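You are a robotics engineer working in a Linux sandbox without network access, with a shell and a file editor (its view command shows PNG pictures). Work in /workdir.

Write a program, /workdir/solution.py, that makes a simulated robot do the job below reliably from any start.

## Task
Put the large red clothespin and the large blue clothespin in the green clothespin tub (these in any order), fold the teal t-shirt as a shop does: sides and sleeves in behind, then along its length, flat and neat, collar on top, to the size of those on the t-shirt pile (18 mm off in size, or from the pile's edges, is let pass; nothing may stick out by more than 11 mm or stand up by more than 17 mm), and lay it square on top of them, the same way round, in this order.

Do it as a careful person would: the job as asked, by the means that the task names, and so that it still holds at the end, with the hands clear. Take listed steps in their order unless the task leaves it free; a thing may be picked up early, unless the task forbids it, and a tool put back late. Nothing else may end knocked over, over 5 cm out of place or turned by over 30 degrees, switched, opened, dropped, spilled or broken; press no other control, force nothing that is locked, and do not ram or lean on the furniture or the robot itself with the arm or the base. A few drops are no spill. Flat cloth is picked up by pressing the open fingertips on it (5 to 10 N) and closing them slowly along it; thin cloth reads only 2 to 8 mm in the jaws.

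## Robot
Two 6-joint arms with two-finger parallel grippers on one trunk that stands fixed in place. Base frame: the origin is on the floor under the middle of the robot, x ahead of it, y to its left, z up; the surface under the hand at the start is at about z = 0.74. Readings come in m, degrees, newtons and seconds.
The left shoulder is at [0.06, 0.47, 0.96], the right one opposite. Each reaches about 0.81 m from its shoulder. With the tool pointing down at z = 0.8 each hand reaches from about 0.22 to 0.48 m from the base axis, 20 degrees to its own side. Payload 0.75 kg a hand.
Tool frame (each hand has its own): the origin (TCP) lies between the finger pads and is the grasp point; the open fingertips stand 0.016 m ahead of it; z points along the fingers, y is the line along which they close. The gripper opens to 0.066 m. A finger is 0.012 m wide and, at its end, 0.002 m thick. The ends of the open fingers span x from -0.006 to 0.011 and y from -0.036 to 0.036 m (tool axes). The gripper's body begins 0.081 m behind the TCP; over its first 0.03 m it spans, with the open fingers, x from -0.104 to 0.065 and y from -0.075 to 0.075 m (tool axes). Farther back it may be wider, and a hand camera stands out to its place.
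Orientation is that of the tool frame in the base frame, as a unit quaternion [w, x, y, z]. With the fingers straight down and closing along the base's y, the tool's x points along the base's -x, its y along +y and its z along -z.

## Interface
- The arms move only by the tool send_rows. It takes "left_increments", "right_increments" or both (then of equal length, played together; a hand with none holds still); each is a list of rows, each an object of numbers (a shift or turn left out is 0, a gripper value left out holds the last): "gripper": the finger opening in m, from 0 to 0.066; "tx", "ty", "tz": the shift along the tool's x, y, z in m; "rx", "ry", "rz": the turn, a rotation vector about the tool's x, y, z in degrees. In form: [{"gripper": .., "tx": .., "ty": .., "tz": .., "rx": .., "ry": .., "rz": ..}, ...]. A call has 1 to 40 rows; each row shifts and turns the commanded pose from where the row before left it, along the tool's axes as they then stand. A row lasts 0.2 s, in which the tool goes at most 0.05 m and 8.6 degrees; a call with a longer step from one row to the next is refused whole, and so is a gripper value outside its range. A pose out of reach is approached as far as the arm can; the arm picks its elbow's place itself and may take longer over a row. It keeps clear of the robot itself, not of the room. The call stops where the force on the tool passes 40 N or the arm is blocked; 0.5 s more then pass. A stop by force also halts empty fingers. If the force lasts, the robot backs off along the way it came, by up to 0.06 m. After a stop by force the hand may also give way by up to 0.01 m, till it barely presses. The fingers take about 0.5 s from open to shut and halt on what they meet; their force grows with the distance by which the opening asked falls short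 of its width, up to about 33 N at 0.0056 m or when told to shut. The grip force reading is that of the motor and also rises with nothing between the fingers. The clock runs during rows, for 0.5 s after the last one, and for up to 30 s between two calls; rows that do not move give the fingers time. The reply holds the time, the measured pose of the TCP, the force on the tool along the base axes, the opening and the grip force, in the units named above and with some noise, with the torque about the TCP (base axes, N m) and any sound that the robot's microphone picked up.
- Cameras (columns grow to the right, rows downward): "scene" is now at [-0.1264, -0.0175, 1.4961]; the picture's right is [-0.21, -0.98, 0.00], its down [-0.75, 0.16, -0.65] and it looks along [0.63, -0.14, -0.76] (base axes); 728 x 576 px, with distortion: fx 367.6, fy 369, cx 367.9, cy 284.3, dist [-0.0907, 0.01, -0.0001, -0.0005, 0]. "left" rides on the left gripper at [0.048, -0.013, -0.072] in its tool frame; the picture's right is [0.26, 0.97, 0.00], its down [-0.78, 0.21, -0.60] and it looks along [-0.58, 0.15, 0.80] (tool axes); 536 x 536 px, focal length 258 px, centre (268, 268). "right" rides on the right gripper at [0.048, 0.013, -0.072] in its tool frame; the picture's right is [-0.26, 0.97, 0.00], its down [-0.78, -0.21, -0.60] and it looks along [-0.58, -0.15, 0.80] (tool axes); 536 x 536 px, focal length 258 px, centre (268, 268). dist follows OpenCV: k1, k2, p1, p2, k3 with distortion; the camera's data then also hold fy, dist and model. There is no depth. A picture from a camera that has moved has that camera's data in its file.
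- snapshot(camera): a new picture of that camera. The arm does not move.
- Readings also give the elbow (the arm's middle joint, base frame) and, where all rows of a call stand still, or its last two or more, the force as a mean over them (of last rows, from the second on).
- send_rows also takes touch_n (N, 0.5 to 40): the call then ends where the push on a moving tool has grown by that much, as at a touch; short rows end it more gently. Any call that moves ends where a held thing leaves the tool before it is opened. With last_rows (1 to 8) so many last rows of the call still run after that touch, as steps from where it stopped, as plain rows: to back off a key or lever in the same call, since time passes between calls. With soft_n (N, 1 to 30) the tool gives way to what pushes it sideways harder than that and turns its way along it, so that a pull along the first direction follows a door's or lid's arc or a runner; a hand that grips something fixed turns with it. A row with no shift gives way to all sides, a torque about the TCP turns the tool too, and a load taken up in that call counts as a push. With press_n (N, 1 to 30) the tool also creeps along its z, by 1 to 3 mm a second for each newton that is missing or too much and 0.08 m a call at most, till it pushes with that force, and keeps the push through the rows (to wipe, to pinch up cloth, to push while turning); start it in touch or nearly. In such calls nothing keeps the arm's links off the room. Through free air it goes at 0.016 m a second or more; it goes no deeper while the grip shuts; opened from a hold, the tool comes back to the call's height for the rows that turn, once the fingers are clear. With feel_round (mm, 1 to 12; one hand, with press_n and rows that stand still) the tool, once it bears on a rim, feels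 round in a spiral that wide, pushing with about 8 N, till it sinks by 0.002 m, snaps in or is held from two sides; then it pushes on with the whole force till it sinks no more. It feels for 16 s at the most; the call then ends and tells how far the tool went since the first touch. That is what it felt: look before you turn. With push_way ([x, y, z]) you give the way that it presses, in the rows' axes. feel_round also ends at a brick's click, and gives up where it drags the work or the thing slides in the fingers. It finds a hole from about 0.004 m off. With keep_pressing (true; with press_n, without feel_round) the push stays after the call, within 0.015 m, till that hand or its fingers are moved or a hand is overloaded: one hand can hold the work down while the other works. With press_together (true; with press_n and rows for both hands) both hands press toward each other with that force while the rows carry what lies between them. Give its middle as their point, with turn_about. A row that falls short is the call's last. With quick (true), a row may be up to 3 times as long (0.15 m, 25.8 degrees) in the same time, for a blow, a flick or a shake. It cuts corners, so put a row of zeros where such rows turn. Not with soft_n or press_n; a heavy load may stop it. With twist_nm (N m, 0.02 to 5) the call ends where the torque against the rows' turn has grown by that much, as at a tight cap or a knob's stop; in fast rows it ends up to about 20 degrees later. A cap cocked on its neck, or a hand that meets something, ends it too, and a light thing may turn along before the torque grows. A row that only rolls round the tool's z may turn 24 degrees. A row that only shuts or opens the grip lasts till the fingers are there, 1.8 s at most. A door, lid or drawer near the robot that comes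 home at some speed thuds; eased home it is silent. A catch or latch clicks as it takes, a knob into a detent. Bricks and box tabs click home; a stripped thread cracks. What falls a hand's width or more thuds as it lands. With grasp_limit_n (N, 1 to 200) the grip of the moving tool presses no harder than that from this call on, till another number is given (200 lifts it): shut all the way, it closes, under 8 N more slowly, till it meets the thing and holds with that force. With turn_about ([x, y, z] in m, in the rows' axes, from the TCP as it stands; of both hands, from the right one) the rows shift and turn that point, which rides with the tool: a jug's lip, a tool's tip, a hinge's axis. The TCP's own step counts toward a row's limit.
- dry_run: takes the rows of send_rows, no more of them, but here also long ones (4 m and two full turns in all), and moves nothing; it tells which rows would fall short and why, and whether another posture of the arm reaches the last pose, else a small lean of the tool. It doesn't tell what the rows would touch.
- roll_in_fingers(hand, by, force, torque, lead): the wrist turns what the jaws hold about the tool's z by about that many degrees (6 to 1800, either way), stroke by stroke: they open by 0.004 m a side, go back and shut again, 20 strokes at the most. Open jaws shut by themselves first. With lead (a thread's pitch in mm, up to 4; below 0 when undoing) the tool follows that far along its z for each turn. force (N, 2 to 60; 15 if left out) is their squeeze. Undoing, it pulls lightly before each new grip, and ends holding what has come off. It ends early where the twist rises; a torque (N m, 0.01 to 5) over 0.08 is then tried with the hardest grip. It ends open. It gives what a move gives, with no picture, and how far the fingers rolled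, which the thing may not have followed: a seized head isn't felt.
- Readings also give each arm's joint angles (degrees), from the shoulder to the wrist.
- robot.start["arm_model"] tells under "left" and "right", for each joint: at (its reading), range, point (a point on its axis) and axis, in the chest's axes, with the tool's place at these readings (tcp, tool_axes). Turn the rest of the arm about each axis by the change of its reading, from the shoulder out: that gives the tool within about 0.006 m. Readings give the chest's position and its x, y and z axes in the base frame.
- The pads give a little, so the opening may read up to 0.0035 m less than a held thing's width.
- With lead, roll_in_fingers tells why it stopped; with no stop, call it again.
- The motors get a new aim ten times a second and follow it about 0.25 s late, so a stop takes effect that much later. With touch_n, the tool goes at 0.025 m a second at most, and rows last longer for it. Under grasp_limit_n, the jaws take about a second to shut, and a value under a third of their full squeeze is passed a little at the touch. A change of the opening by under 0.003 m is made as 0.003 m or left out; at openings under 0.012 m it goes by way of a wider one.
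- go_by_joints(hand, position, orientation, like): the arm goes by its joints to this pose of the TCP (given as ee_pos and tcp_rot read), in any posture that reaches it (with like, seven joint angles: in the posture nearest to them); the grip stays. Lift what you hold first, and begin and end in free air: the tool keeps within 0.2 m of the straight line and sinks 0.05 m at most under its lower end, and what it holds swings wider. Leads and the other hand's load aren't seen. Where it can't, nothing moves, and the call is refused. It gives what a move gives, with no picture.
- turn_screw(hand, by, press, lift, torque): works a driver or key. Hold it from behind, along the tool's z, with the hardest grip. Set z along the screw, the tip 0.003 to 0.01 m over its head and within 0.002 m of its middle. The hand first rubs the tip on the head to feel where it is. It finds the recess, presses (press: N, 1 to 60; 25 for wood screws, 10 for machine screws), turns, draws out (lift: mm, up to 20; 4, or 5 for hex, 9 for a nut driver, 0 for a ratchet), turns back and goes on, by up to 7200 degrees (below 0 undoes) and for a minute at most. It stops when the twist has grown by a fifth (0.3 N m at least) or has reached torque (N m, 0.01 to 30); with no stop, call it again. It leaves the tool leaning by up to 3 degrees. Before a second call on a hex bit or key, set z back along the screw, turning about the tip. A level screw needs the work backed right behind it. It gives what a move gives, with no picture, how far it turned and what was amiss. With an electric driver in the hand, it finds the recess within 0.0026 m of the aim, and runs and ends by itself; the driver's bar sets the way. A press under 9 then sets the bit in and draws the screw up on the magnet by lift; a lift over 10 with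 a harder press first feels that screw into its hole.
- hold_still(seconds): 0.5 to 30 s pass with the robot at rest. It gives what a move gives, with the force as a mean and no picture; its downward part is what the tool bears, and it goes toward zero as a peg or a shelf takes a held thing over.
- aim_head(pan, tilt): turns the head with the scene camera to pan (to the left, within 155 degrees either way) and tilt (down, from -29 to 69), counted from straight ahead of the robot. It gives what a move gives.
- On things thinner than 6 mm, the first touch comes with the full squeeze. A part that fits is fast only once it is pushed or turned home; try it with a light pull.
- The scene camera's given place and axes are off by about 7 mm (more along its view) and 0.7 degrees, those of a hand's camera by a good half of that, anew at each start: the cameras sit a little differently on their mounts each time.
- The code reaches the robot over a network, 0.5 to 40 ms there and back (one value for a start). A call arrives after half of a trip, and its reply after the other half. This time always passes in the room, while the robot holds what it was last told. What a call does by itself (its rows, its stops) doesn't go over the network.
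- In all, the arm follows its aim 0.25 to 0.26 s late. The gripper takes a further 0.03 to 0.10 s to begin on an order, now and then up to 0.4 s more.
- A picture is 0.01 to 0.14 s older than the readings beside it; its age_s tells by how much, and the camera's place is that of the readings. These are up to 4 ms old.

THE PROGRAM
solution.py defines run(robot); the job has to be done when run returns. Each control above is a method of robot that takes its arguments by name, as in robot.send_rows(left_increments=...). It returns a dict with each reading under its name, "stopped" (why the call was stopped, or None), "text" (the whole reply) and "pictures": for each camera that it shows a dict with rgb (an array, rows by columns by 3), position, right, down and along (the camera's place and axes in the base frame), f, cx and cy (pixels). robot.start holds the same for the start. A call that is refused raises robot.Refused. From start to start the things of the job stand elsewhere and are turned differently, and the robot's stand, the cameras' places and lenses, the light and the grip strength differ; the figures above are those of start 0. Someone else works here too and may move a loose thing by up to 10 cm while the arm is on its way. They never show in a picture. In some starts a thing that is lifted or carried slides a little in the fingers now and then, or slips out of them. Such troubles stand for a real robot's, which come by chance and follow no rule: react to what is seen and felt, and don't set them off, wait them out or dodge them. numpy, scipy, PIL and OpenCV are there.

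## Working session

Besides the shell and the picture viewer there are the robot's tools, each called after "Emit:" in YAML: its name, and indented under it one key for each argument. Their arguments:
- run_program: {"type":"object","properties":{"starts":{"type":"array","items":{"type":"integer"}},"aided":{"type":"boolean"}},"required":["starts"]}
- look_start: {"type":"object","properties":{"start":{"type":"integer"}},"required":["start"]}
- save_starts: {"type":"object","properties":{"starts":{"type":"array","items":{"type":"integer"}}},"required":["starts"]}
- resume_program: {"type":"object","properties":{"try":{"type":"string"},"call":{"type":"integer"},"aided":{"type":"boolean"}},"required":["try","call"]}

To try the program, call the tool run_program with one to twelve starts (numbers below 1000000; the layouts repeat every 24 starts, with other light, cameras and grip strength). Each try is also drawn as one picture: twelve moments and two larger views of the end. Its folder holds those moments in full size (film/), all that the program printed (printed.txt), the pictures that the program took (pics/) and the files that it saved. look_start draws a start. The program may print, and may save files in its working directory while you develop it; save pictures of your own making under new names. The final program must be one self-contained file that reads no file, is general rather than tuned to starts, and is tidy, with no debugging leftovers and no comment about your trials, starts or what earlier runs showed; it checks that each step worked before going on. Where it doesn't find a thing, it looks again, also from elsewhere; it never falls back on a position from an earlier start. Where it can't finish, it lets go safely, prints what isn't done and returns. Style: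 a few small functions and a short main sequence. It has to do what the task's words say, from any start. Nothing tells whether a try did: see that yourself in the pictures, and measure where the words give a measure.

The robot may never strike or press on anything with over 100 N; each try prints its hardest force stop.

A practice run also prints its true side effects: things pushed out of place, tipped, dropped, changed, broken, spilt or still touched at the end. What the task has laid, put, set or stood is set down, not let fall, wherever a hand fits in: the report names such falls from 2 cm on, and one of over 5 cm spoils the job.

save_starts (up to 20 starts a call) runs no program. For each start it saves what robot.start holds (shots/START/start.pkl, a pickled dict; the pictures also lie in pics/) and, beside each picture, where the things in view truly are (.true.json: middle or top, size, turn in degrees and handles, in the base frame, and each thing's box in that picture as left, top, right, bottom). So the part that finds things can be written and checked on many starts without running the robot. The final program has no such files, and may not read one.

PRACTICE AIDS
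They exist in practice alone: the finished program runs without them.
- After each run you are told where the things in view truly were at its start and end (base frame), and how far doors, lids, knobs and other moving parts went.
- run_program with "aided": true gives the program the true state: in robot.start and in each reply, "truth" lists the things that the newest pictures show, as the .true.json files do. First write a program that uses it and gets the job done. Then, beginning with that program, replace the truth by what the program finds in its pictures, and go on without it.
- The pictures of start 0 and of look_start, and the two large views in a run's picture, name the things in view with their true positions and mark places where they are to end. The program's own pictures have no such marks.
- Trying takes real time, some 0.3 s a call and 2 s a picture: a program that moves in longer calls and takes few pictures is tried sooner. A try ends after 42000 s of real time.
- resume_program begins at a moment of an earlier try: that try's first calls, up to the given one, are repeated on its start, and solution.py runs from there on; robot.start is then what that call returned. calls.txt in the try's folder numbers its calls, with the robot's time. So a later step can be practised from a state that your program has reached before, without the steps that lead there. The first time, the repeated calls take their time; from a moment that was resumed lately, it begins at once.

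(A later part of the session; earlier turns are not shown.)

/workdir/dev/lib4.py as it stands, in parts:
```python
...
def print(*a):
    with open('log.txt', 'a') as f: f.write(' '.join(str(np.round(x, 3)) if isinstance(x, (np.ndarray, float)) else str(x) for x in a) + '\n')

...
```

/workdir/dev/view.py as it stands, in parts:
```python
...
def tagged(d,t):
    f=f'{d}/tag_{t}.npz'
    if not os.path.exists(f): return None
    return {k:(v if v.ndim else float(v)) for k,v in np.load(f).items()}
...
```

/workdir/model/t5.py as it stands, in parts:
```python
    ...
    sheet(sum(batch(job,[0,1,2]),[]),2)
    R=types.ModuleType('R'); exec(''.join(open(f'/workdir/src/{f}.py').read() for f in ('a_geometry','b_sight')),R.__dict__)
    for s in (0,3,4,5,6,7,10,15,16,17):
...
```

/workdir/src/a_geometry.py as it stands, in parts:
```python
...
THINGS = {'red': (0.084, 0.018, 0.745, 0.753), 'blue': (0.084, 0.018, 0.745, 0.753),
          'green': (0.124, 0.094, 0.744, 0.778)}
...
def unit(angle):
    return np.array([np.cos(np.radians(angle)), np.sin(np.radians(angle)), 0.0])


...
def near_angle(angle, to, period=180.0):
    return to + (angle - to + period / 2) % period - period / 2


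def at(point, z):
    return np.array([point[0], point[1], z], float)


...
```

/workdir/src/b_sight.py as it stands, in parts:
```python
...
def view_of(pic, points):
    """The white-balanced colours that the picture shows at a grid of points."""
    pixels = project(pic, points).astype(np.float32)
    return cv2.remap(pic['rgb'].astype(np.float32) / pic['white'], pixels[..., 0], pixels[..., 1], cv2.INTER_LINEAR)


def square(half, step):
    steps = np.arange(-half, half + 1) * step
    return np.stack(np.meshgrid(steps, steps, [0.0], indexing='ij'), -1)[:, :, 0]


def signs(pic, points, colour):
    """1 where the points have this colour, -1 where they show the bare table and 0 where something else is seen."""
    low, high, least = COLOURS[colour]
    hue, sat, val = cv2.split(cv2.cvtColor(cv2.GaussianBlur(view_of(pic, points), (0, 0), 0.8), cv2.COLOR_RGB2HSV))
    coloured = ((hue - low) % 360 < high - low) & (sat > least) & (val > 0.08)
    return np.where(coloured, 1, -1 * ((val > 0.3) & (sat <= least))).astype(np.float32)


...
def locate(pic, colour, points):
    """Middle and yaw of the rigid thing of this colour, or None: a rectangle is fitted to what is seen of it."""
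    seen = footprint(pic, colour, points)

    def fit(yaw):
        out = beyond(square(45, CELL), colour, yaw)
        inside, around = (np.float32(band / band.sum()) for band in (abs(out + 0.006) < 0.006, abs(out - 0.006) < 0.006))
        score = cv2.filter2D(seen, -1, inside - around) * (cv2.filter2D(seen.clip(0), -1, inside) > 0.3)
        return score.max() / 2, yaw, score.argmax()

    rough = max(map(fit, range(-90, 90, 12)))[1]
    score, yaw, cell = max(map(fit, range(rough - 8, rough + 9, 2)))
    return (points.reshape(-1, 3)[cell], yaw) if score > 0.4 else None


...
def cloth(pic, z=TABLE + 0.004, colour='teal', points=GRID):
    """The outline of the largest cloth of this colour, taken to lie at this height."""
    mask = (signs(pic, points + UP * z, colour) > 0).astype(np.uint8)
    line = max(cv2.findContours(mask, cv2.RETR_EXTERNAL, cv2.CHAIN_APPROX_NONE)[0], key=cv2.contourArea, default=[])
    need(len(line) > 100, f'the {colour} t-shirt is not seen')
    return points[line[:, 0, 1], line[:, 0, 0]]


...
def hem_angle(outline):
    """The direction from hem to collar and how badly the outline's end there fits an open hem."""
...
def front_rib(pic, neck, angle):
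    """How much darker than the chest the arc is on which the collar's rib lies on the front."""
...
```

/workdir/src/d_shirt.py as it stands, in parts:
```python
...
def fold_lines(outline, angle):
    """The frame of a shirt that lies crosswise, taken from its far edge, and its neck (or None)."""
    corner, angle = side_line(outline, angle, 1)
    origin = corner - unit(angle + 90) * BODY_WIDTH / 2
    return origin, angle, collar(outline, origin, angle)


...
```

View /tmp/m1.png

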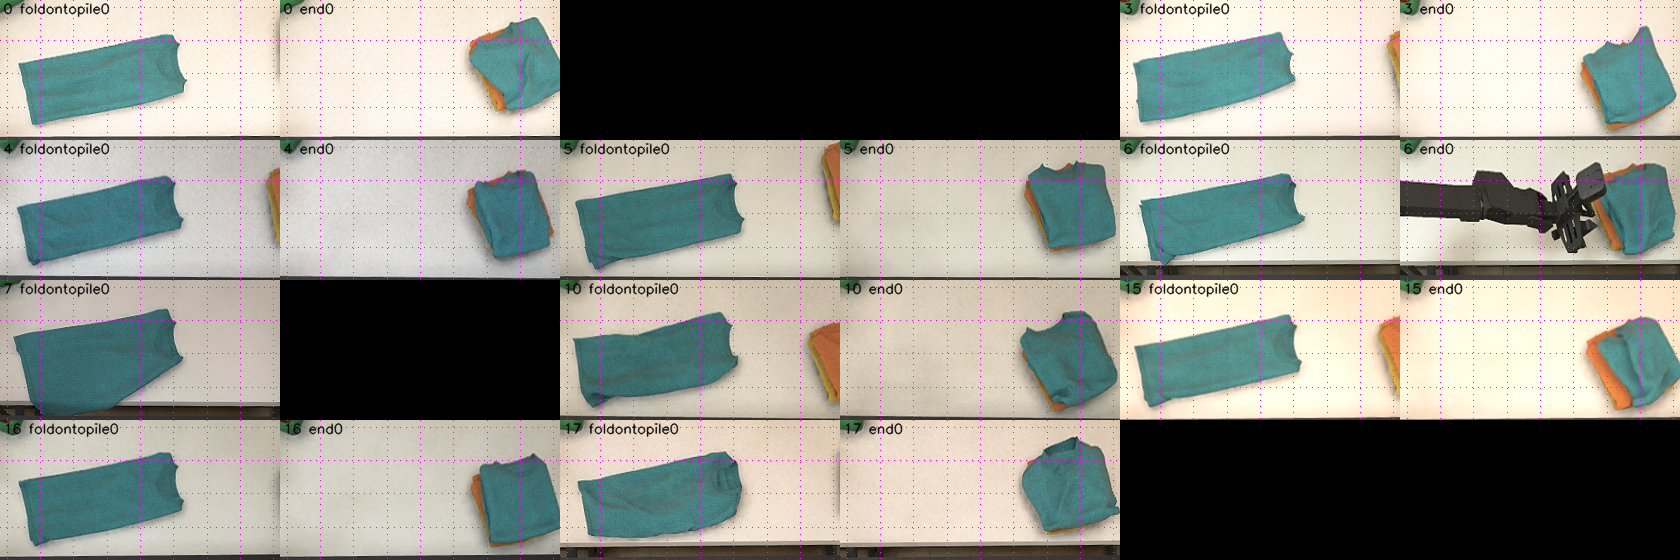

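```bash
cd /workdir && grep -v '!!' runs/023_start23/log.txt | cut -c1-200 | grep -n -A45 '>> carry_tub' | head -90; ls runs/023_start23 runs/023_start3
```

```text
51:>> carry_tub [{'left': 0.594, 'near': 0.285, 'y': 0.0}, [0.658, 0.43, 0.0]]
52-#32 snap scene find5 own=[[0.483, -0.071, 0.743], [0.426, -0.045, 0.741], [0.535, 0.107, 0.741], [0.515, -0.112, 0.745]] neck=[0.535, -0.087, 0.742] open=0.22 top=0.819  [-0.008  0.021  0.   ]
53-<< locate [[0.464, 0.25, 0.0], -90]
54-#33 t=45.1 r=67 l [0.419 0.254 0.847] [-90   0   0] err=[1 4 0] F=[-7.2, 4.4, 1.0] w=0.0342
55-#34 snap scene overtub2 own=[[0.483, -0.071, 0.743], [0.426, -0.045, 0.741], [0.535, 0.107, 0.741], [0.515, -0.112, 0.745]] neck=[0.535, -0.087, 0.742] open=0.22 top=0.819  [-0.008  0.021  0.   ]
56-<< locate None
57-#35 t=48.5 r=72 l [0.323 0.512 0.849] [9 0 0] err=[ 3 -2 -1] F=[6.2, 1.8, -1.6] w=0.0342
58-#36 snap scene find6 own=[[0.483, -0.071, 0.743], [0.426, -0.045, 0.741], [0.535, 0.107, 0.741], [0.515, -0.112, 0.745]] neck=[0.535, -0.087, 0.742] open=0.22 top=0.819  [-0.008  0.021  0.   ]
59-<< locate [[0.464, 0.25, 0.0], -90]
60-#37 t=52.5 r=77 l [0.417 0.252 0.848] [-90   0   0] err=[-1  2  1] F=[-6.5, 4.0, 0.3] w=0.0342
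61-#38 snap scene overtub3 own=[[0.483, -0.071, 0.743], [0.426, -0.045, 0.741], [0.535, 0.107, 0.741], [0.515, -0.112, 0.745]] neck=[0.535, -0.087, 0.742] open=0.22 top=0.819  [-0.008  0.021  0.   ]
62-<< locate None
63-#39 t=55.8 r=81 l [0.322 0.511 0.849] [ 9  0 -1] err=[ 2 -3 -1] F=[6.6, 1.3, -2.8] w=0.0342
64-#40 snap scene find7 own=[[0.483, -0.071, 0.743], [0.426, -0.045, 0.741], [0.535, 0.107, 0.741], [0.515, -0.112, 0.745]] neck=[0.535, -0.087, 0.742] open=0.22 top=0.819  [-0.008  0.021  0.   ]
65-<< locate [[0.464, 0.25, 0.0], -90]
66-#41 t=59.8 r=85 l [0.418 0.252 0.847] [-89   0   0] err=[0 2 0] F=[-7.5, 4.1, 0.0] w=0.0342
67-#42 snap scene overtub4 own=[[0.483, -0.071, 0.743], [0.426, -0.045, 0.741], [0.535, 0.107, 0.741], [0.515, -0.112, 0.745]] neck=[0.535, -0.087, 0.742] open=0.22 top=0.819  [-0.008  0.021  0.   ]
68-<< locate None
69-#43 t=63.1 r=90 l [0.321 0.512 0.85 ] [ 9  0 -1] err=[ 1 -2  0] F=[7.3, 1.5, -2.7] w=0.0342
70-#44 snap scene find8 own=[[0.483, -0.071, 0.743], [0.426, -0.045, 0.741], [0.535, 0.107, 0.741], [0.515, -0.112, 0.745]] neck=[0.535, -0.087, 0.742] open=0.22 top=0.819  [-0.008  0.021  0.   ]
71-<< locate [[0.464, 0.25, 0.0], -90]
72-#45 t=67.0 r=95 l [0.416 0.253 0.848] [-89   0   0] err=[-2  3  1] F=[-6.9, 4.1, 1.6] w=0.0342
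73-#46 snap scene overtub5 own=[[0.483, -0.071, 0.743], [0.426, -0.045, 0.741], [0.535, 0.107, 0.741], [0.515, -0.112, 0.745]] neck=[0.535, -0.087, 0.742] open=0.22 top=0.819  [-0.008  0.021  0.   ]
74-<< locate None
75-#47 t=70.3 r=100 l [0.324 0.511 0.849] [9 0 0] err=[ 4 -3 -1] F=[6.6, 1.2, -2.3] w=0.0342
76-#48 snap scene find9 own=[[0.483, -0.071, 0.743], [0.426, -0.045, 0.741], [0.535, 0.107, 0.741], [0.515, -0.112, 0.745]] neck=[0.535, -0.087, 0.742] open=0.22 top=0.819  [-0.008  0.021  0.   ]
77-<< locate [[0.464, 0.25, 0.0], -90]
78-MISS carry_tub the tub is not where it was seen
79->> put_down []
80-#49 t=72.0 r=103 l [0.322 0.511 0.85 ] [9 0 0] err=[ 2 -3 -3] F=[4.9, 0.8, -2.8] w=0.0342
81-#49 t=72.0 r=103 r [ 0.328 -0.497  0.994] [ 0 -1  2] err=[-2  3 -9] F=[-0.6, 0.5, -4.5] w=0.0345
82-#50 t=73.4 r=105 l [0.328 0.496 0.994] [ 1 -1 -1] err=[-2 -4 -6] F=[-1.0, 1.2, -3.7] w=0.0342
83-#50 t=73.4 r=105 r [ 0.331 -0.498  1.001] [0 0 1] err=[1 2 1] F=[0.8, -1.1, 2.2] w=0.0345
84:>> carry_tub [{'left': 0.594, 'near': 0.285, 'y': 0.0}, [0.658, 0.43, 0.0]]
85-#51 snap scene find10 own=[[0.483, -0.071, 0.743], [0.426, -0.045, 0.741], [0.535, 0.107, 0.741], [0.515, -0.112, 0.745]] neck=[0.535, -0.087, 0.742] open=0.22 top=0.819  [-0.008  0.021  0.   ]
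86-<< locate [[0.464, 0.25, 0.0], -90]
87-#52 t=77.1 r=110 l [0.419 0.252 0.848] [-89   0   0] err=[1 2 1] F=[-5.7, 4.9, 0.7] w=0.0342
88-#53 snap scene overtub6 own=[[0.483, -0.071, 0.743], [0.426, -0.045, 0.741], [0.535, 0.107, 0.741], [0.515, -0.112, 0.745]] neck=[0.535, -0.087, 0.742] open=0.22 top=0.819  [-0.008  0.021  0.   ]
89-<< locate None
90-#54 t=80.4 r=114 l [0.324 0.51  0.849] [ 9  0 -1] err=[ 4 -4 -1] F=[7.1, 1.5, -2.0] w=0.0342
91-#55 snap scene find11 own=[[0.483, -0.071, 0.743], [0.426, -0.045, 0.741], [0.535, 0.107, 0.741], [0.515, -0.112, 0.745]] neck=[0.535, -0.087, 0.742] open=0.22 top=0.819  [-0.008  0.021  0.   ]
92-<< locate [[0.464, 0.25, 0.0], -90]
93-#56 t=84.3 r=119 l [0.419 0.253 0.848] [-90   0   0] err=[1 3 1] F=[-6.6, 3.9, 1.0] w=0.0342
94-#57 snap scene overtub7 own=[[0.483, -0.071, 0.743], [0.426, -0.045, 0.741], [0.535, 0.107, 0.741], [0.515, -0.112, 0.745]] neck=[0.535, -0.087, 0.742] open=0.22 top=0.819  [-0.008  0.021  0.   ]
95-<< locate None
96-#58 t=87.7 r=123 l [0.322 0.509 0.85 ] [ 9  0 -1] err=[ 3 -5  0] F=[6.9, 0.3, -2.4] w=0.0342
97-#59 snap scene find12 own=[[0.483, -0.071, 0.743], [0.426, -0.045, 0.741], [0.535, 0.107, 0.741], [0.515, -0.112, 0.745]] neck=[0.535, -0.087, 0.742] open=0.22 top=0.819  [-0.008  0.021  0.   ]
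98-<< locate [[0.464, 0.25, 0.0], -90]
99-#60 t=91.8 r=128 l [0.418 0.253 0.846] [-89   0   0] err=[ 0  3 -1] F=[-4.2, 2.2, 0.8] w=0.0342
100-#61 snap scene overtub8 own=[[0.483, -0.071, 0.743], [0.426, -0.045, 0.741], [0.535, 0.107, 0.741], [0.515, -0.112, 0.745]] neck=[0.535, -0.087, 0.742] open=0.22 top=0.819  [-0.008  0.021  0.   ]
101-<< locate None
102-#62 t=95.1 r=132 l [0.32  0.51  0.849] [9 0 0] err=[ 0 -4 -1] F=[7.1, 0.8, -1.2] w=0.0342
103-#63 snap scene find13 own=[[0.483, -0.071, 0.743], [0.426, -0.045, 0.741], [0.535, 0.107, 0.741], [0.515, -0.112, 0.745]] neck=[0.535, -0.087, 0.742] open=0.22 top=0.819  [-0.008  0.021  0.   ]
104-<< locate [[0.464, 0.25, 0.0], -90]
105-#64 t=99.0 r=137 l [0.418 0.255 0.847] [-90   0   0] err=[0 5 0] F=[-6.7, 4.0, 0.5] w=0.0342
106-#65 snap scene overtub9 own=[[0.483, -0.071, 0.743], [0.426, -0.045, 0.741], [0.535, 0.107, 0.741], [0.515, -0.112, 0.745]] neck=[0.535, -0.087, 0.742] open=0.22 top=0.819  [-0.008  0.021  0.   ]
107-<< locate None
108-#66 t=102.3 r=141 l [0.322 0.511 0.85 ] [ 9  0 -1] err=[ 2 -3  0] F=[6.0, 0.8, -3.0] w=0.0342
109-#67 snap scene find14 own=[[0.483, -0.071, 0.743], [0.426, -0.045, 0.741], [0.535, 0.107, 0.741], [0.515, -0.112, 0.745]] neck=[0.535, -0.087, 0.742] open=0.22 top=0.819  [-0.008  0.021  0.   ]
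110-<< locate [[0.464, 0.25, 0.0], -90]
111-MISS carry_tub the tub is not where it was seen
112->> put_down []
113-#68 t=104.0 r=144 l [0.321 0.511 0.85 ] [ 9  0 -1] err=[ 1 -3 -3] F=[4.2, 1.4, -3.0] w=0.0342
114-#68 t=104.0 r=144 r [ 0.328 -0.497  0.997] [ 0 -1  2] err=[-2  3 -6] F=[1.0, 0.8, -1.9] w=0.0345
115-#69 t=105.4 r=145 l [0.328 0.5   0.995] [ 1 -1 -1] err=[-3 -1 -5] F=[0.4, 0.2, -4.5] w=0.0342
116-#69 t=105.4 r=145 r [ 0.33  -0.499  1.003] [0 0 1] err=[1 1 3] F=[0.9, -0.5, 2.9] w=0.0345
117:>> carry_tub [{'left': 0.594, 'near': 0.285, 'y': 0.0}, [0.658, 0.43, 0.0]]
118-#70 snap scene find15 own=[[0.483, -0.071, 0.743], [0.426, -0.045, 0.741], [0.535, 0.107, 0.741], [0.515, -0.112, 0.745]] neck=[0.535, -0.087, 0.742] open=0.22 top=0.819  [-0.008  0.021  0.   ]
119-<< locate [[0.464, 0.25, 0.0], -90]
120-#71 t=109.1 r=150 l [0.416 0.253 0.847] [-89   0   0] err=[-2  3  0] F=[-7.1, 3.6, 1.4] w=0.0342
121-#72 snap scene overtub10 own=[[0.483, -0.071, 0.743], [0.426, -0.045, 0.741], [0.535, 0.107, 0.741], [0.515, -0.112, 0.745]] neck=[0.535, -0.087, 0.742] open=0.22 top=0.819  [-0.008  0.021  0.   ]
122-<< locate None
123-#73 t=112.4 r=153 l [0.323 0.511 0.848] [ 9  0 -1] err=[ 3 -3 -2] F=[6.5, 1.3, -2.2] w=0.0342
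124-#74 snap scene find16 own=[[0.483, -0.071, 0.743], [0.426, -0.045, 0.741], [0.535, 0.107, 0.741], [0.515, -0.112, 0.745]] neck=[0.535, -0.087, 0.742] open=0.22 top=0.819  [-0.008  0.021  0.   ]
125-<< locate [[0.464, 0.25, 0.0], -90]
126-#75 t=116.4 r=158 l [0.417 0.253 0.848] [-90   0   0] err=[-1  3  1] F=[-7.1, 4.4, 1.3] w=0.0342
127-#76 snap scene overtub11 own=[[0.483, -0.071, 0.743], [0.426, -0.045, 0.741], [0.535, 0.107, 0.741], [0.515, -0.112, 0.745]] neck=[0.535, -0.087, 0.742] open=0.22 top=0.819  [-0.008  0.021  0.   ]
128-<< locate None
129-#77 t=119.7 r=162 l [0.321 0.509 0.847] [9 0 0] err=[ 1 -5 -3] F=[6.0, 0.6, -1.7] w=0.0342
130-#78 snap scene find17 own=[[0.483, -0.071, 0.743], [0.426, -0.045, 0.741], [0.535, 0.107, 0.741], [0.515, -0.112, 0.745]] neck=[0.535, -0.087, 0.742] open=0.22 top=0.819  [-0.008  0.021  0.   ]
131-<< locate [[0.464, 0.25, 0.0], -90]
132-#79 t=123.7 r=166 l [0.418 0.254 0.848] [-90   0   0] err=[0 4 2] F=[-6.6, 4.6, 1.3] w=0.0342
133-#80 snap scene overtub12 own=[[0.483, -0.071, 0.743], [0.426, -0.045, 0.741], [0.535, 0.107, 0.741], [0.515, -0.112, 0.745]] neck=[0.535, -0.087, 0.742] open=0.22 top=0.819  [-0.008  0.021  0.   ]
134-<< locate None
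135-#81 t=127.0 r=170 l [0.324 0.512 0.849] [ 9  0 -1] err=[ 4 -2 -1] F=[6.0, 1.3, -2.2] w=0.0342
136-#82 snap scene find18 own=[[0.483, -0.071, 0.743], [0.426, -0.045, 0.741], [0.535, 0.107, 0.741], [0.515, -0.112, 0.745]] neck=[0.535, -0.087, 0.742] open=0.22 top=0.819  [-0.008  0.021  0.   ]
137-<< locate [[0.464, 0.25, 0.0], -90]
138-#83 t=130.9 r=175 l [0.418 0.25  0.847] [-90   0   0] err=[0 0 0] F=[-6.9, 5.0, 0.7] w=0.0342
139-#84 snap scene overtub13 own=[[0.483, -0.071, 0.743], [0.426, -0.045, 0.741], [0.535, 0.107, 0.741], [0.515, -0.112, 0.745]] neck=[0.535, -0.087, 0.742] open=0.22 top=0.819  [-0.008  0.021  0.   ]
140-<< locate None
runs/023_start23:
calls.txt
film
film.png
log.txt
pics
printed.txt
solution.py
tag_find0.npz
tag_find1.npz
tag_find10.npz
tag_find11.npz
tag_find12.npz
tag_find13.npz
tag_find14.npz
tag_find15.npz
tag_find16.npz
tag_find17.npz
tag_find18.npz
tag_find19.npz
tag_find2.npz
tag_find3.npz
tag_find4.npz
tag_find5.npz
tag_find6.npz
tag_find7.npz
tag_find8.npz
tag_find9.npz
tag_init0.npz
tag_overtub0.npz
tag_overtub1.npz
tag_overtub10.npz
tag_overtub11.npz
tag_overtub12.npz
tag_overtub13.npz
tag_overtub2.npz
tag_overtub3.npz
tag_overtub4.npz
tag_overtub5.npz
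tag_overtub6.npz
tag_overtub7.npz
tag_overtub8.npz
tag_overtub9.npz
tag_seepile0.npz
tag_stowpinL0.npz
tag_stowpinL1.npz
tag_takepinL0.npz
tag_takepinL1.npz
tag_takepinL2.npz
tag_takepinL3.npz

runs/023_start3:
calls.txt
film
film.png
log.txt
pics
printed.txt
solution.py
tag_end0.npz
tag_find0.npz
tag_find1.npz
tag_find10.npz
tag_find11.npz
tag_find12.npz
tag_find13.npz
tag_find14.npz
tag_find15.npz
tag_find16.npz
tag_find17.npz
tag_find18.npz
tag_find19.npz
tag_find2.npz
tag_find20.npz
tag_find21.npz
tag_find3.npz
tag_find4.npz
tag_find5.npz
tag_find6.npz
tag_find7.npz
tag_find8.npz
tag_find9.npz
tag_foldontopile0.npz
tag_foldsidesL0.npz
tag_foldsidesR0.npz
tag_init0.npz
tag_laybyhemL0.npz
tag_laybyhemR0.npz
tag_layout0.npz
tag_layout1.npz
tag_layout2.npz
tag_layout3.npz
tag_layout4.npz
tag_layout5.npz
tag_overtub0.npz
tag_overtub1.npz
tag_overtub10.npz
tag_overtub11.npz
tag_overtub12.npz
tag_overtub13.npz
tag_overtub14.npz
tag_overtub2.npz
tag_overtub3.npz
tag_overtub4.npz
tag_overtub5.npz
tag_overtub6.npz
tag_overtub7.npz
tag_overtub8.npz
tag_overtub9.npz
tag_seepile0.npz
tag_seepile1.npz
tag_seepile2.npz
tag_seepile3.npz
tag_seepile4.npz
tag_side0.npz
tag_spread0.npz
tag_spread1.npz
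tag_spread2.npz
tag_spreadL0.npz
tag_spreadL1.npz
tag_spreadL2.npz
tag_spreadR0.npz
tag_spreadR1.npz
tag_spreadR2.npz
tag_stowpinL0.npz
tag_stowpinL1.npz
tag_takemiddleL0.npz
tag_takemiddleR0.npz
tag_takepinL0.npz
tag_takepinL1.npz
tag_takepinL2.npz
tag_takepinL3.npz
tag_turnoverL0.npz
tag_turnoverR0.npz
```

```bash
cd /workdir && for s in 0 1 3 4 5 6 7 10 15 16 17; do echo "== $s: $(grep -E '^(>>|MISS)' runs/023_start$s/log.txt | grep -v -E 'pinch|stow_pin|push_pile' | awk '{print ($1=="MISS"?"MISS:"$2:$2)}' | tr '\n' ' ')"; done
```

```text
== 0: carry_tub spread lay_by_hem lay_by_side fold_sides take_middle lay_on_pile carry_tub 
== 1: carry_tub spread spread lay_by_hem spread lay_by_hem spread MISS:spread put_down spread MISS:spread put_down spread lay_by_hem MISS:lay_by_hem put_down lay_by_hem MISS:lay_by_hem put_down lay_by_hem MISS:lay_by_hem put_down spread turn_over MISS:turn_over put_down turn_over MISS:turn_over put_down lay_by_hem MISS:lay_by_hem put_down lay_by_hem MISS:lay_by_hem put_down put_down put_down 
== 3: carry_tub spread spread lay_by_hem spread turn_over fold_sides take_middle lay_on_pile carry_tub MISS:carry_tub put_down carry_tub MISS:carry_tub put_down carry_tub 
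== 4: carry_tub spread lay_by_hem lay_by_side fold_sides take_middle lay_on_pile carry_tub 
== 5: carry_tub spread turn_over spread turn_over lay_by_hem lay_by_side fold_sides take_middle lay_on_pile carry_tub 
== 6: carry_tub MISS:carry_tub put_down carry_tub spread spread turn_over lay_by_hem MISS:lay_by_hem put_down lay_by_hem lay_by_side lay_by_side turn_over turn_over lay_by_hem lay_by_side lay_by_side fold_sides take_middle lay_on_pile put_down 
== 7: carry_tub spread spread turn_over lay_by_hem lay_by_side fold_sides MISS:strip_of put_down put_down 
== 10: carry_tub spread turn_over spread turn_over MISS:turn_over put_down turn_over lay_by_side lay_by_side fold_sides take_middle lay_on_pile carry_tub 
== 15: carry_tub spread lay_by_hem lay_by_side fold_sides take_middle lay_on_pile carry_tub 
== 16: carry_tub spread lay_by_hem lay_by_side fold_sides take_middle lay_on_pile carry_tub 
== 17: carry_tub spread turn_over spread turn_over spread turn_over MISS:turn_over put_down turn_over MISS:turn_over put_down turn_over lay_by_hem lay_by_side fold_sides take_middle lay_on_pile carry_tub 
```

```bash
cd /workdir && python3 - <<'E'
import sys; sys.path.insert(0,'dev')
from view import *
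ims=[]
for s,t in ((23,'overtub2'),(23,'overtub0'),(3,'overtub3'),(3,'overtub12')):
    p=tagged(f'runs/023_start{s}',t); ims.append(cv2.resize(p['rgb'][150:400,100:400],None,fx=1.3,fy=1.3)[:,:,::-1])
cv2.imwrite('/tmp/m.png',np.hstack(ims))
E
grep -v '!!' runs/023_start6/log.txt | cut -c1-150 | grep -A14 -m1 '>> carry_tub'; grep -v '!!' runs/023_start3/log.txt | cut -c1-110 | tail -32 | head -24
```

```text
>> carry_tub [{'left': 0.508, 'near': 0.285, 'y': 0.0}, [0.659, 0.428, 0.0]]
#32 snap scene find5 own=[[0.551, -0.24, 0.743], [0.489, -0.244, 0.741], [0.513, -0.059, 0.741], [0.599, -0.261, 0.745]] neck=[0.605, -0.229, 0.742] o
<< locate [[0.58, 0.096, 0.0], 56]
#33 t=48.1 r=79 l [0.537 0.126 0.844] [56  2 -2] err=[-4  4 -3] F=[-12.8, 9.9, -0.4] w=0.035
#34 snap scene overtub2 own=[[0.551, -0.24, 0.743], [0.489, -0.244, 0.741], [0.513, -0.059, 0.741], [0.599, -0.261, 0.745]] neck=[0.605, -0.229, 0.742
<< locate [[0.58, 0.096, 0.0], 56]
#35 t=50.2 r=82 l [0.542 0.123 0.781] [56  1 -1] err=[ -3   3 -11] F=[17.6, -12.2, -4.3] w=0.0019
#36 t=53.5 r=89 l [0.617 0.447 0.78 ] [56  2 -2] err=[-3 -7  3] F=[-7.5, -0.3, 6.9] w=0.0023
#37 t=54.4 r=90 l [0.616 0.447 0.775] [56  1 -2] err=[-4 -6 -5] F=[-13.9, -0.1, 2.6] w=0.0353
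#38 t=56.9 r=92 l [0.333 0.498 0.996] [ 0  0 -1] err=[ 3 -2 -4] F=[6.6, -1.1, 1.9] w=0.0353
#39 snap scene find6 own=[[0.551, -0.24, 0.743], [0.489, -0.244, 0.741], [0.513, -0.059, 0.741], [0.599, -0.261, 0.745]] neck=[0.605, -0.229, 0.742] o
<< locate [[0.646, 0.406, 0.0], 58]
MISS carry_tub the tub is not where it should be
>> put_down []
#40 t=59.1 r=97 l [0.329 0.498 0.996] [ 0 -1 -1] err=[-1 -2 -6] F=[3.5, 0.0, -1.6] w=0.0353
#172 t=373.7 r=2941 l [0.329 0.495 0.983] [ 0 -1 -2] err=[ -1  -5 -17] F=[-0.8, -0.9, -3.8] w=0.0344
#172 t=373.7 r=2941 r [ 0.328 -0.499  1.002] [0 0 0] err=[-2  1  2] F=[0.4, -1.3, 3.2] w=0.0351
>> carry_tub [{'left': 0.522, 'near': 0.285, 'y': 0.0}, [0.46, 0.09, 0.0]]
#173 snap scene find17 own=[[0.514, -0.497, 0.804], [0.496, -0.431, 0.793], [0.518, -0.494, 0.813], [0.488, -0
<< locate [[0.65, 0.43, 0.0], 72]
#174 t=378.1 r=2946 l [0.603 0.437 0.833] [-108   -1   -2] err=[ -3  -7 -14] F=[-14.1, 1.3, 1.4] w=0.0344
#175 snap scene overtub11 own=[[0.514, -0.497, 0.804], [0.496, -0.431, 0.793], [0.518, -0.494, 0.813], [0.488,
<< locate None
#176 t=381.5 r=2950 l [0.323 0.436 0.84 ] [-7 -1 -2] err=[  3  -6 -10] F=[5.9, 0.4, -2.7] w=0.0344
#177 snap scene find18 own=[[0.514, -0.497, 0.804], [0.496, -0.431, 0.793], [0.518, -0.494, 0.813], [0.488, -0
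<< locate [[0.65, 0.43, 0.0], 72]
#178 t=385.6 r=2954 l [0.604 0.433 0.833] [-108   -1   -2] err=[ -3 -12 -14] F=[-12.7, -0.6, 0.4] w=0.0344
#179 snap scene overtub12 own=[[0.514, -0.497, 0.804], [0.496, -0.431, 0.793], [0.518, -0.494, 0.813], [0.488,
<< locate None
#180 t=388.9 r=2958 l [0.322 0.436 0.84 ] [-7 -1 -2] err=[  3  -6 -10] F=[5.9, 0.6, -2.4] w=0.0344
#181 snap scene find19 own=[[0.514, -0.497, 0.804], [0.496, -0.431, 0.793], [0.518, -0.494, 0.813], [0.488, -0
<< locate [[0.65, 0.43, 0.0], 72]
#182 t=393.0 r=2962 l [0.603 0.432 0.833] [-108   -1   -2] err=[ -4 -13 -14] F=[-13.4, 0.0, 0.1] w=0.0344
#183 snap scene overtub13 own=[[0.514, -0.497, 0.804], [0.496, -0.431, 0.793], [0.518, -0.494, 0.813], [0.488,
<< locate None
#184 t=396.4 r=2966 l [0.323 0.437 0.84 ] [-7 -1 -2] err=[  3  -5 -10] F=[6.8, 0.6, -2.6] w=0.0344
#185 snap scene find20 own=[[0.514, -0.497, 0.804], [0.496, -0.431, 0.793], [0.518, -0.494, 0.813], [0.488, -0
<< locate [[0.65, 0.43, 0.0], 72]
#186 t=400.4 r=2970 l [0.603 0.432 0.833] [-108   -1   -2] err=[ -3 -13 -14] F=[-13.1, 0.2, 0.8] w=0.0344
```

View /tmp/m.png

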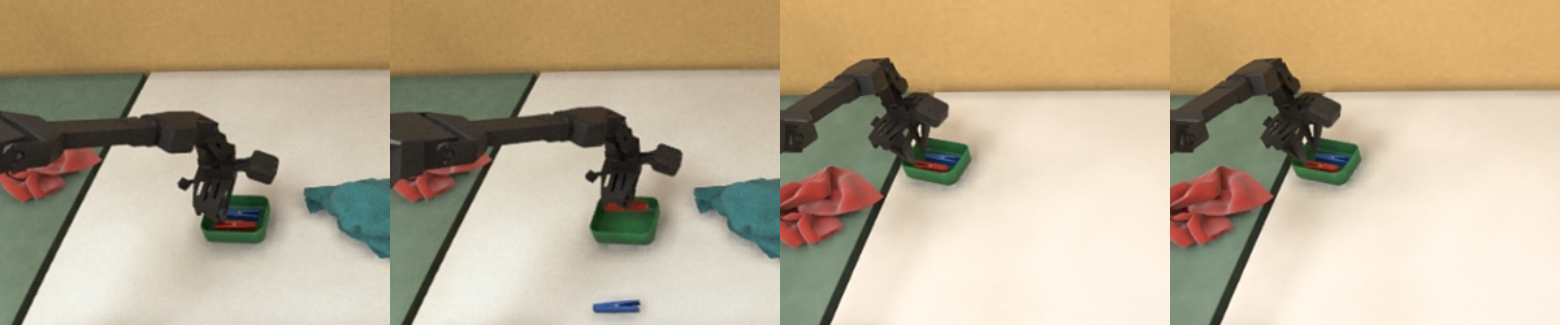

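```bash
cd /workdir && cat > /tmp/t.py <<'E'
import sys,glob,types; sys.path.insert(0,'dev')
from view import *
S=types.ModuleType('S'); src=''.join(open(f'/workdir/src/{f}.py').read() for f in ('a_geometry','b_sight'))
exec(src.replace("return (points.reshape(-1, 3)[cell], yaw) if score > 0.4 else None","return points.reshape(-1, 3)[cell], yaw, score"),S.__dict__)
old=S.footprint
def new(pic,colour,points):
    _, width, *heights = S.THINGS[colour]
    brush = cv2.getStructuringElement(cv2.MORPH_ELLIPSE, (2 * int(width / 4 / S.CELL) + 1,) * 2)
    layers = [S.signs(pic, points + S.UP * z, colour) for z in heights]
    return np.minimum(*(np.where(cv2.morphologyEx(layer.clip(0), cv2.MORPH_CLOSE, brush), 1, layer) for layer in layers))
import re
for d in sorted(glob.glob('runs/023_start*')):
    log=open(d+'/log.txt').read().split('\n'); last=None; out=[]
    for i,l in enumerate(log):
        m=re.match(r'#\d+ snap scene (find|overtub)(\d+)',l)
        if not m: continue
        r=log[i+1]
        if m[1]=='find' and 'None' not in r: last=eval(r[10:])
        if m[1]=='overtub' and int(m[2])<6:
            p=tagged(d,m[1]+m[2]); pts=np.array(last[0])+S.square(100,S.CELL); c,y,s=S.locate(p,'green',pts)
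            out.append(f"{np.round((c-last[0])[:2]*1000).astype(int)} {S.near_angle(y-last[1],0):.0f} s={s:.2f}")
    print(d[-7:],' | '.join(out))
E
python3 /tmp/t.py
```

```text
_start0 [-200 -200] -78 s=0.00 | [104 150] 32 s=0.51 | [0 0] 2 s=0.60 | [0 0] 0 s=0.61
_start1 [ 72 156] 6 s=0.49 | [-200 -200] 20 s=-0.00 | [0 0] 0 s=0.58
start10 [174  58] 54 s=0.54 | [196 -76] 46 s=0.59 | [0 0] -2 s=0.60 | [-2  0] 0 s=0.60
start15 [-200 -200] 30 s=-0.00 | [132 110] 22 s=0.57 | [6 4] 0 s=0.55 | [2 4] 0 s=0.50
start16 [-200 -200] -38 s=-0.00 | [-200 -200] 0 s=-0.00 | [2 2] -4 s=0.51 | [0 0] -2 s=0.53
start17 [112 168] 28 s=0.62 | [174  38] 24 s=0.61 | [0 2] 0 s=0.56 | [0 2] 0 s=0.56
start23 [166 -64] -44 s=0.58 | [194  10] -4 s=0.62 | [-200 -200] -4 s=-0.00 | [-200 -200] -4 s=-0.00 | [-200 -200] -4 s=-0.00 | [-200 -200] -4 s=-0.00
_start3 [ 160 -200] 10 s=0.19 | [148  18] -48 s=0.64 | [2 4] -2 s=0.52 | [-200 -200] 14 s=-0.00 | [-200 -200] 14 s=-0.00 | [-200 -200] 14 s=-0.00
_start4 [-200 -200] -22 s=-0.00 | [180 100] -18 s=0.55 | [0 0] 0 s=0.63 | [0 0] 0 s=0.64
_start5 [-200 -200] 46 s=-0.00 | [172  22] -26 s=0.56 | [0 0] 0 s=0.75 | [0 0] 2 s=0.71
_start6 [-200 -200] -4 s=-0.00 | [ 192 -104] -34 s=0.64 | [0 0] 0 s=0.57 | [2 2] 0 s=0.65
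_start7 [200  -4] -34 s=0.63 | [114  28] 0 s=0.69 | [0 0] 0 s=0.64
```

```bash
cd /workdir && sed -i 's/inside) > 0.3)/inside) > 0.15)/' src/b_sight.py && sed -i 's/int(m\[2\])<6/1<int(m[2])<6/' /tmp/t.py && python3 /tmp/t.py; for r in 021 022; do for s in 0 4 16; do echo == $r $s; grep -v '!!' runs/${r}_start$s/log.txt | grep -A14 -E '>> take_middle|takemiddle' | head -16 | cut -c1-150; done; done
```

```text
_start0 [0 0] 2 s=0.60 | [0 0] 0 s=0.61
_start1 [0 0] 0 s=0.58
start10 [0 0] -2 s=0.60 | [-2  0] 0 s=0.60
start15 [6 4] 0 s=0.55 | [2 4] 0 s=0.50
start16 [2 2] -4 s=0.51 | [0 0] -2 s=0.53
start17 [0 2] 0 s=0.56 | [0 2] 0 s=0.56
start23 [4 4] 0 s=0.43 | [4 4] 0 s=0.42 | [4 4] 0 s=0.42 | [4 4] 0 s=0.42
_start3 [2 4] -2 s=0.52 | [4 4] 4 s=0.46 | [4 4] 4 s=0.46 | [4 4] 4 s=0.46
_start4 [0 0] 0 s=0.63 | [0 0] 0 s=0.64
_start5 [0 0] 0 s=0.75 | [0 0] 2 s=0.71
_start6 [0 0] 0 s=0.57 | [2 2] 0 s=0.65
_start7 [0 0] 0 s=0.64
== 021 0
== 021 4
== 021 16
== 022 0
== 022 4
== 022 16grep: runs/021_start0/log.txt: No such file or directory
grep: runs/021_start4/log.txt: No such file or directory
grep: runs/021_start16/log.txt: No such file or directory
grep: runs/022_start0/log.txt: No such file or directory
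grep: runs/022_start4/log.txt: No such file or directory
grep: runs/022_start16/log.txt: No such file or directory
```

```bash
cd /workdir && ls runs | cut -c1-3 | uniq -c | tail -9; for s in 0 3 4 5 6 10 15 17; do echo == 023 $s; grep -v '!!' runs/023_start$s/log.txt | awk '/>> take_middle/,/<< take_middle/' | grep -E '^#.* t=' | cut -c1-130; done; grep -v '!!' runs/020_start0/log.txt | tail -24 | cut -c1-140
```

```text
     12 015
     12 016
     12 017
     12 018
     12 019
     12 020
     12 021
      8 022
     12 023
== 023 0
#91 t=186.9 r=1149 r [0.318 0.101 0.784] [16 19  5] err=[0 1 2] F=[-1.6, -8.4, 2.3] w=0.0626
#93 t=189.4 r=1196 r [0.335 0.11  0.76 ] [16 23  7] err=[ 1  7 11] F=[2.9, 8.1, 6.6] w=0.007
#94 t=190.9 r=1233 r [0.329 0.104 0.764] [11 49  9] err=[2 2 0] F=[2.1, 3.9, 1.6] w=0.007
#95 t=196.2 r=1352 l [0.462 0.126 0.785] [-169  -14   -3] err=[ 1 -2  3] F=[-4.2, 3.1, 2.7] w=0.0623
#97 t=198.2 r=1405 l [0.451 0.118 0.763] [-169  -13   -4] err=[ 7 -7 15] F=[-5.1, 4.5, 13.0] w=0.0078
== 023 3
#113 t=239.6 r=2275 r [0.325 0.124 0.786] [18 27 11] err=[-2 -1  1] F=[-4.3, -15.4, 3.2] w=0.0624
#115 t=241.9 r=2310 r [0.346 0.135 0.764] [22 29 16] err=[ 1  5 15] F=[-2.6, -4.9, 7.9] w=0.0071
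#116 t=243.2 r=2338 r [0.34  0.131 0.769] [10 48 15] err=[0 2 5] F=[-0.1, 1.8, 2.1] w=0.0069
#117 t=248.4 r=2414 l [0.459 0.166 0.779] [-166  -14   -3] err=[-4  8 -4] F=[-5.7, 3.0, 0.7] w=0.0616
#119 t=250.9 r=2445 l [0.446 0.151 0.758] [-167  -13   -4] err=[ 1  3 10] F=[-6.8, 5.8, 17.5] w=0.0085
== 023 4
#90 t=178.7 r=1234 r [0.325 0.098 0.765] [19 20  5] err=[ -2 -11 -18] F=[-5.3, -14.1, 3.3] w=0.061
#92 t=180.9 r=1289 r [0.334 0.115 0.758] [19 25  8] err=[5 0 9] F=[-2.6, -6.2, 13.9] w=0.0062
#93 t=182.0 r=1317 r [0.328 0.103 0.761] [19 23  6] err=[ -1 -13 -29] F=[5.1, 15.1, -0.3] w=0.0622
#94 t=184.1 r=1366 r [0.334 0.116 0.758] [19 25  8] err=[ 4  1 12] F=[-3.9, -11.1, 15.4] w=0.0078
#95 t=185.4 r=1401 r [0.328 0.106 0.756] [13 48 10] err=[ 5 -8 -8] F=[2.8, 8.6, 2.5] w=0.0074
#96 t=190.7 r=1517 l [0.444 0.145 0.767] [-166  -17   -2] err=[ -8   7 -15] F=[5.5, -2.6, 5.3] w=0.0598
#98 t=192.7 r=1570 l [0.446 0.131 0.765] [-166  -14   -4] err=[ 4 -1 17] F=[1.0, 0.4, 29.1] w=0.0102
== 023 5
#115 t=240.4 r=2382 r [0.314 0.106 0.785] [16 22  6] err=[-2  0  2] F=[-3.7, -13.8, 2.4] w=0.0627
#117 t=243.0 r=2420 r [0.32  0.116 0.763] [16 23  8] err=[-2  7 14] F=[-1.2, -1.1, 9.2] w=0.0075
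#118 t=244.4 r=2443 r [0.315 0.11  0.768] [11 49 10] err=[0 2 4] F=[1.3, 3.3, 1.9] w=0.007
#119 t=249.8 r=2502 l [0.469 0.138 0.785] [-168  -14   -2] err=[4 2 3] F=[-3.3, 2.3, 2.6] w=0.0623
#121 t=251.9 r=2533 l [0.462 0.132 0.758] [-169  -13   -3] err=[ 7 -1 10] F=[-1.8, 1.1, 8.6] w=0.0062
#122 t=253.1 r=2549 l [0.456 0.136 0.777] [-168  -14   -2] err=[  0   4 -11] F=[8.5, -5.6, -4.1] w=0.0623
#123 t=255.1 r=2575 l [0.461 0.131 0.758] [-168  -13   -3] err=[ 6 -2 12] F=[-4.7, 3.9, 11.8] w=0.0066
== 023 6
#175 t=344.3 r=2620 r [0.331 0.102 0.775] [18 24  7] err=[-3 -5 -8] F=[-4.6, -15.5, 1.6] w=0.066
#177 t=346.7 r=2658 r [0.36  0.123 0.765] [18 32 11] err=[ 2  9 15] F=[-2.3, -5.4, 12.2] w=0.0061
#178 t=347.8 r=2676 r [0.354 0.111 0.767] [18 30  8] err=[ -4  -3 -22] F=[5.8, 17.4, -5.5] w=0.066
#179 t=349.8 r=2712 r [0.361 0.124 0.765] [18 32 11] err=[ 3  9 19] F=[-2.0, -8.4, 13.2] w=0.0095
#180 t=350.9 r=2732 r [0.355 0.118 0.767] [13 49 12] err=[2 4 3] F=[1.2, 3.1, 5.4] w=0.0065
#181 t=356.0 r=2805 l [0.471 0.14  0.785] [-166  -13   -4] err=[5 3 3] F=[-10.0, 7.3, 2.6] w=0.0657
#183 t=358.3 r=2844 l [0.454 0.127 0.762] [-167  -12   -5] err=[10 -3 14] F=[-2.2, 2.3, 11.1] w=0.0061
#184 t=359.4 r=2865 l [0.448 0.134 0.777] [-167  -14   -4] err=[  3   4 -11] F=[8.7, -5.8, -4.3] w=0.0657
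#185 t=361.3 r=2907 l [0.454 0.123 0.762] [-167  -12   -5] err=[10 -7 17] F=[0.0, -1.9, 10.1] w=0.0072
== 023 10
#124 t=248.0 r=2203 r [0.309 0.126 0.79 ] [13 25  9] err=[3 4 5] F=[1.4, 2.5, 2.2] w=0.066
#126 t=250.0 r=2233 r [0.324 0.127 0.762] [18 25 12] err=[ 5  7 13] F=[2.1, 6.9, 5.8] w=0.0048
#127 t=251.2 r=2252 r [0.319 0.12  0.778] [18 24 10] err=[  0   0 -13] F=[5.5, 18.9, -4.2] w=0.066
#128 t=253.8 r=2291 r [0.325 0.128 0.762] [18 25 13] err=[ 6  8 16] F=[2.2, 5.5, 7.8] w=0.0068
#129 t=255.6 r=2327 r [0.318 0.122 0.767] [ 7 49 10] err=[5 2 3] F=[-0.2, -9.4, 4.0] w=0.0051
#130 t=260.9 r=2420 l [0.458 0.151 0.783] [-171  -14   -2] err=[3 4 1] F=[-2.7, 2.4, 3.1] w=0.0656
#132 t=263.1 r=2455 l [0.445 0.138 0.763] [-171  -12   -3] err=[10 -3 15] F=[-3.4, 2.4, 14.4] w=0.0051
#133 t=264.2 r=2470 l [0.439 0.149 0.776] [-171  -14   -1] err=[  4   7 -12] F=[10.6, -7.6, -3.6] w=0.066
#134 t=266.4 r=2499 l [0.445 0.138 0.763] [-171  -12   -3] err=[10 -4 17] F=[0.6, -1.6, 18.3] w=0.0061
#135 t=267.5 r=2515 l [0.439 0.148 0.774] [-171  -15   -1] err=[  4   6 -14] F=[7.6, -5.8, -4.4] w=0.066
#136 t=269.8 r=2549 l [0.447 0.137 0.762] [-171  -12   -3] err=[12 -5 20] F=[-5.0, 4.5, 19.3] w=0.0065
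== 023 15
#85 t=170.1 r=1151 r [0.323 0.111 0.786] [17 25  7] err=[1 0 3] F=[-4.4, -15.0, 2.8] w=0.066
#87 t=172.2 r=1181 r [0.352 0.122 0.76 ] [22 28 12] err=[ 4  4 10] F=[0.3, -0.3, 6.7] w=0.0068
#88 t=173.3 r=1208 r [0.346 0.12  0.772] [12 49 11] err=[4 3 8] F=[1.0, -0.1, 2.8] w=0.0068
#89 t=178.7 r=1324 l [0.456 0.141 0.785] [-167  -13   -3] err=[5 1 3] F=[1.1, -0.7, 2.2] w=0.0638
#91 t=180.7 r=1386 l [0.431 0.126 0.764] [-167  -12   -4] err=[13 -6 16] F=[2.6, -0.5, 16.2] w=0.0118
== 023 17
#162 t=332.8 r=2952 r [0.304 0.105 0.782] [15 22  5] err=[-4 -1 -1] F=[-1.3, -3.8, 3.1] w=0.0629
#164 t=334.9 r=2987 r [0.32  0.111 0.759] [14 24  7] err=[ 4  4 10] F=[-0.5, -0.4, 9.0] w=0.0056
#165 t=336.1 r=3004 r [0.313 0.102 0.77 ] [15 22  4] err=[ -3  -5 -19] F=[5.7, 18.3, -4.7] w=0.062
#166 t=338.0 r=3036 r [0.32  0.11  0.759] [14 24  6] err=[ 4  3 13] F=[-3.1, -7.3, 11.2] w=0.0071
#167 t=339.9 r=3067 r [0.311 0.104 0.762] [10 49  7] err=[ 1 -3 -2] F=[-0.9, -7.7, 5.1] w=0.0043
#168 t=345.3 r=3132 l [0.472 0.134 0.794] [-170  -13   -3] err=[ 3  1 12] F=[1.3, -0.6, 2.9] w=0.0605
#170 t=347.3 r=3160 l [0.465 0.131 0.76 ] [-171  -13   -3] err=[ 4  0 11] F=[-5.5, 4.5, 4.9] w=0.0031
#171 t=348.5 r=3174 l [0.459 0.134 0.779] [-171  -15   -2] err=[-3  3 -9] F=[-0.2, 0.0, -4.3] w=0.062
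#172 t=350.4 r=3199 l [0.466 0.129 0.76 ] [-171  -13   -3] err=[ 4 -2 14] F=[1.0, 0.1, 8.6] w=0.0043
#173 t=351.6 r=3218 l [0.461 0.133 0.785] [-171  -14   -2] err=[-1  2 -3] F=[12.6, -8.0, -3.1] w=0.062
#174 t=353.5 r=3253 l [0.466 0.129 0.759] [-171  -12   -3] err=[ 5 -2 17] F=[-0.8, 1.9, 10.7] w=0.0037
#77 t=167.8 r=1180 r [ 0.472 -0.083  1.068] [97 -4 30] err=[ 2  3 -2] F=[0.1, 1.1, 0.7] w=0.0038
tighten 0.161 0.156
#78 t=168.6 r=1190 l [0.451 0.082 1.061] [-83   1 -17] err=[  2  -5 -10] F=[14.2, -13.3, 6.8] w=0.0046
#78 t=168.6 r=1190 r [ 0.474 -0.087  1.062] [97 -5 29] err=[ 2  4 -8] F=[13.3, 9.4, 5.2] w=0.0038
tighten 0.169 0.162
#79 t=169.3 r=1199 l [0.45  0.087 1.061] [-83   1 -17] err=[  2  -4 -10] F=[13.1, -11.7, 5.8] w=0.0046
#79 t=169.3 r=1199 r [ 0.475 -0.09   1.059] [96 -5 29] err=[  3   4 -11] F=[16.2, 11.2, 4.7] w=0.0038
tighten 0.177 0.17
#80 snap scene Mhang own=[[0.434, 0.11, 0.814], [0.451, -0.099, 0.825], [0.467, -0.032, 0.836], [0.454, 0.011, 0.869]] neck=[0.481, 0.012, 0
#81 t=172.7 r=1249 l [ 0.516 -0.132  1.053] [-86  35 -63] err=[-3 -1 -6] F=[-11.7, 10.4, 0.0] w=0.0044
#81 t=172.7 r=1249 r [ 0.577 -0.314  1.064] [110   1  33] err=[ 0  2 -4] F=[-16.6, -1.1, -6.7] w=0.0038
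#82 snap scene over0 own=[[0.534, -0.138, 0.82], [0.575, -0.331, 0.828], [0.563, -0.271, 0.836], [0.522, -0.224, 0.88]] neck=[0.538, -0.21, 
#83 t=177.2 r=1332 l [ 0.293 -0.205  0.813] [-85  24 -34] err=[9 3 1] F=[-2.1, 16.9, 5.9] w=0.0044
#83 t=177.2 r=1332 r [ 0.34  -0.382  0.816] [110  12  27] err=[3 4 2] F=[7.4, 0.4, -1.7] w=0.0038
#84 snap scene laid0 own=[[0.485, -0.12, 0.79], [0.53, -0.363, 0.752], [0.536, -0.303, 0.783], [0.464, -0.248, 0.794]] neck=[0.529, -0.229, 
extents v [[-123, -130, -124, -116], [67, 117, 122, 126]] s [[11, 7, 69, 55, 134], [225, 242, 226, 240, 231]]
#85 t=189.2 r=1519 l [ 0.275 -0.186  0.828] [-85  24 -34] err=[  4   3 -17] F=[4.6, -17.1, -3.8] w=0.0238
#85 t=189.2 r=1519 r [ 0.329 -0.396  0.849] [111  11  27] err=[-1  6 -2] F=[3.3, 0.3, -5.3] w=0.0244
#86 t=193.4 r=1522 l [0.328 0.496 0.998] [ 0  0 -1] err=[-2 -4 -2] F=[-4.7, -1.2, -3.4] w=0.0238
#86 t=193.4 r=1522 r [ 0.328 -0.496  0.996] [ 0 -1  1] err=[-2  4 -4] F=[-5.8, 0.6, -2.6] w=0.0244
#87 snap scene end own=[[0.485, -0.122, 0.788], [0.528, -0.364, 0.752], [0.535, -0.304, 0.782], [0.463, -0.249, 0.794]] neck=[0.528, -0.23, 
extents v [[-104, -114, -125, -132, -121, -116], [112, 114, 117, 122, 127, 129]] s [[-1, -8, -10, -8, -3], [225, 238, 223, 238, 228]]
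#88 t=195.0 r=1524 r [ 0.326 -0.293  0.948] [17 -1  0] err=[-3  0 -2] F=[-5.3, -4.8, -0.6] w=0.066
#89 snap right endr
```

```bash
cd /workdir && cat > /tmp/t.py <<'E'
import sys,glob,types,re; sys.path.insert(0,'dev')
from view import *
S=types.ModuleType('S'); exec(''.join(open(f'/workdir/src/{f}.py').read() for f in ('a_geometry','b_sight','c_arms','d_shirt')),S.__dict__)
ims=[]
for d in sorted(glob.glob('runs/023_start*')):
    for l in open(d+'/log.txt'):
        m=re.match(r'#\d+ snap scene (layout\d+) own=(\[\[.*?\]\]) neck=(\[.*?\]) open=(\S+)',l)
        if not m: continue
        p=tagged(d,m[1]); o=S.cloth(p); own=np.array(eval(m[2])); a,mis=S.hem_angle(o); area=cv2.contourArea(o[:,:2].astype(np.float32))
        if mis<0.008 and abs(a+90)<30:
            org,ang,neck=S.fold_lines(o,a); face=np.sign(np.cross((own[2]+own[3]-own[0]-own[1])[:2],(own[0]-own[1])[:2]))
            if neck is None: n=org+S.unit(ang)*0.48; r=-1
            else: n=neck; r=S.front_rib(p,neck,ang)
            g=S.square(110,0.001); pts=S.at(n,0.745)-S.unit(ang)*0.06-g[...,:1]*S.unit(ang)-g[...,1:2]*S.unit(ang+90)
            im=np.clip(S.view_of(p,pts)*330,0,255).astype(np.uint8)[:,:,::-1].copy()
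            cv2.putText(im,f'{d[14:]} {m[1][6:]} f{face:.0f} r{r:.3f} A{area:.3f}',(2,13),0,0.42,(0,0,255),1,cv2.LINE_AA); ims.append(im)
while len(ims)%7: ims.append(ims[0]*0)
cv2.imwrite('/tmp/m.png',np.vstack([np.hstack(ims[k:k+7]) for k in range(0,len(ims),7)]))
E
python3 /tmp/t.py 2>&1 | tail -3
```

```text
/tmp/t.py:11: DeprecationWarning: Arrays of 2-dimensional vectors are deprecated. Use arrays of 3-dimensional vectors instead. (deprecated in NumPy 2.0)
  org,ang,neck=S.fold_lines(o,a); face=np.sign(np.cross((own[2]+own[3]-own[0]-own[1])[:2],(own[0]-own[1])[:2]))
```

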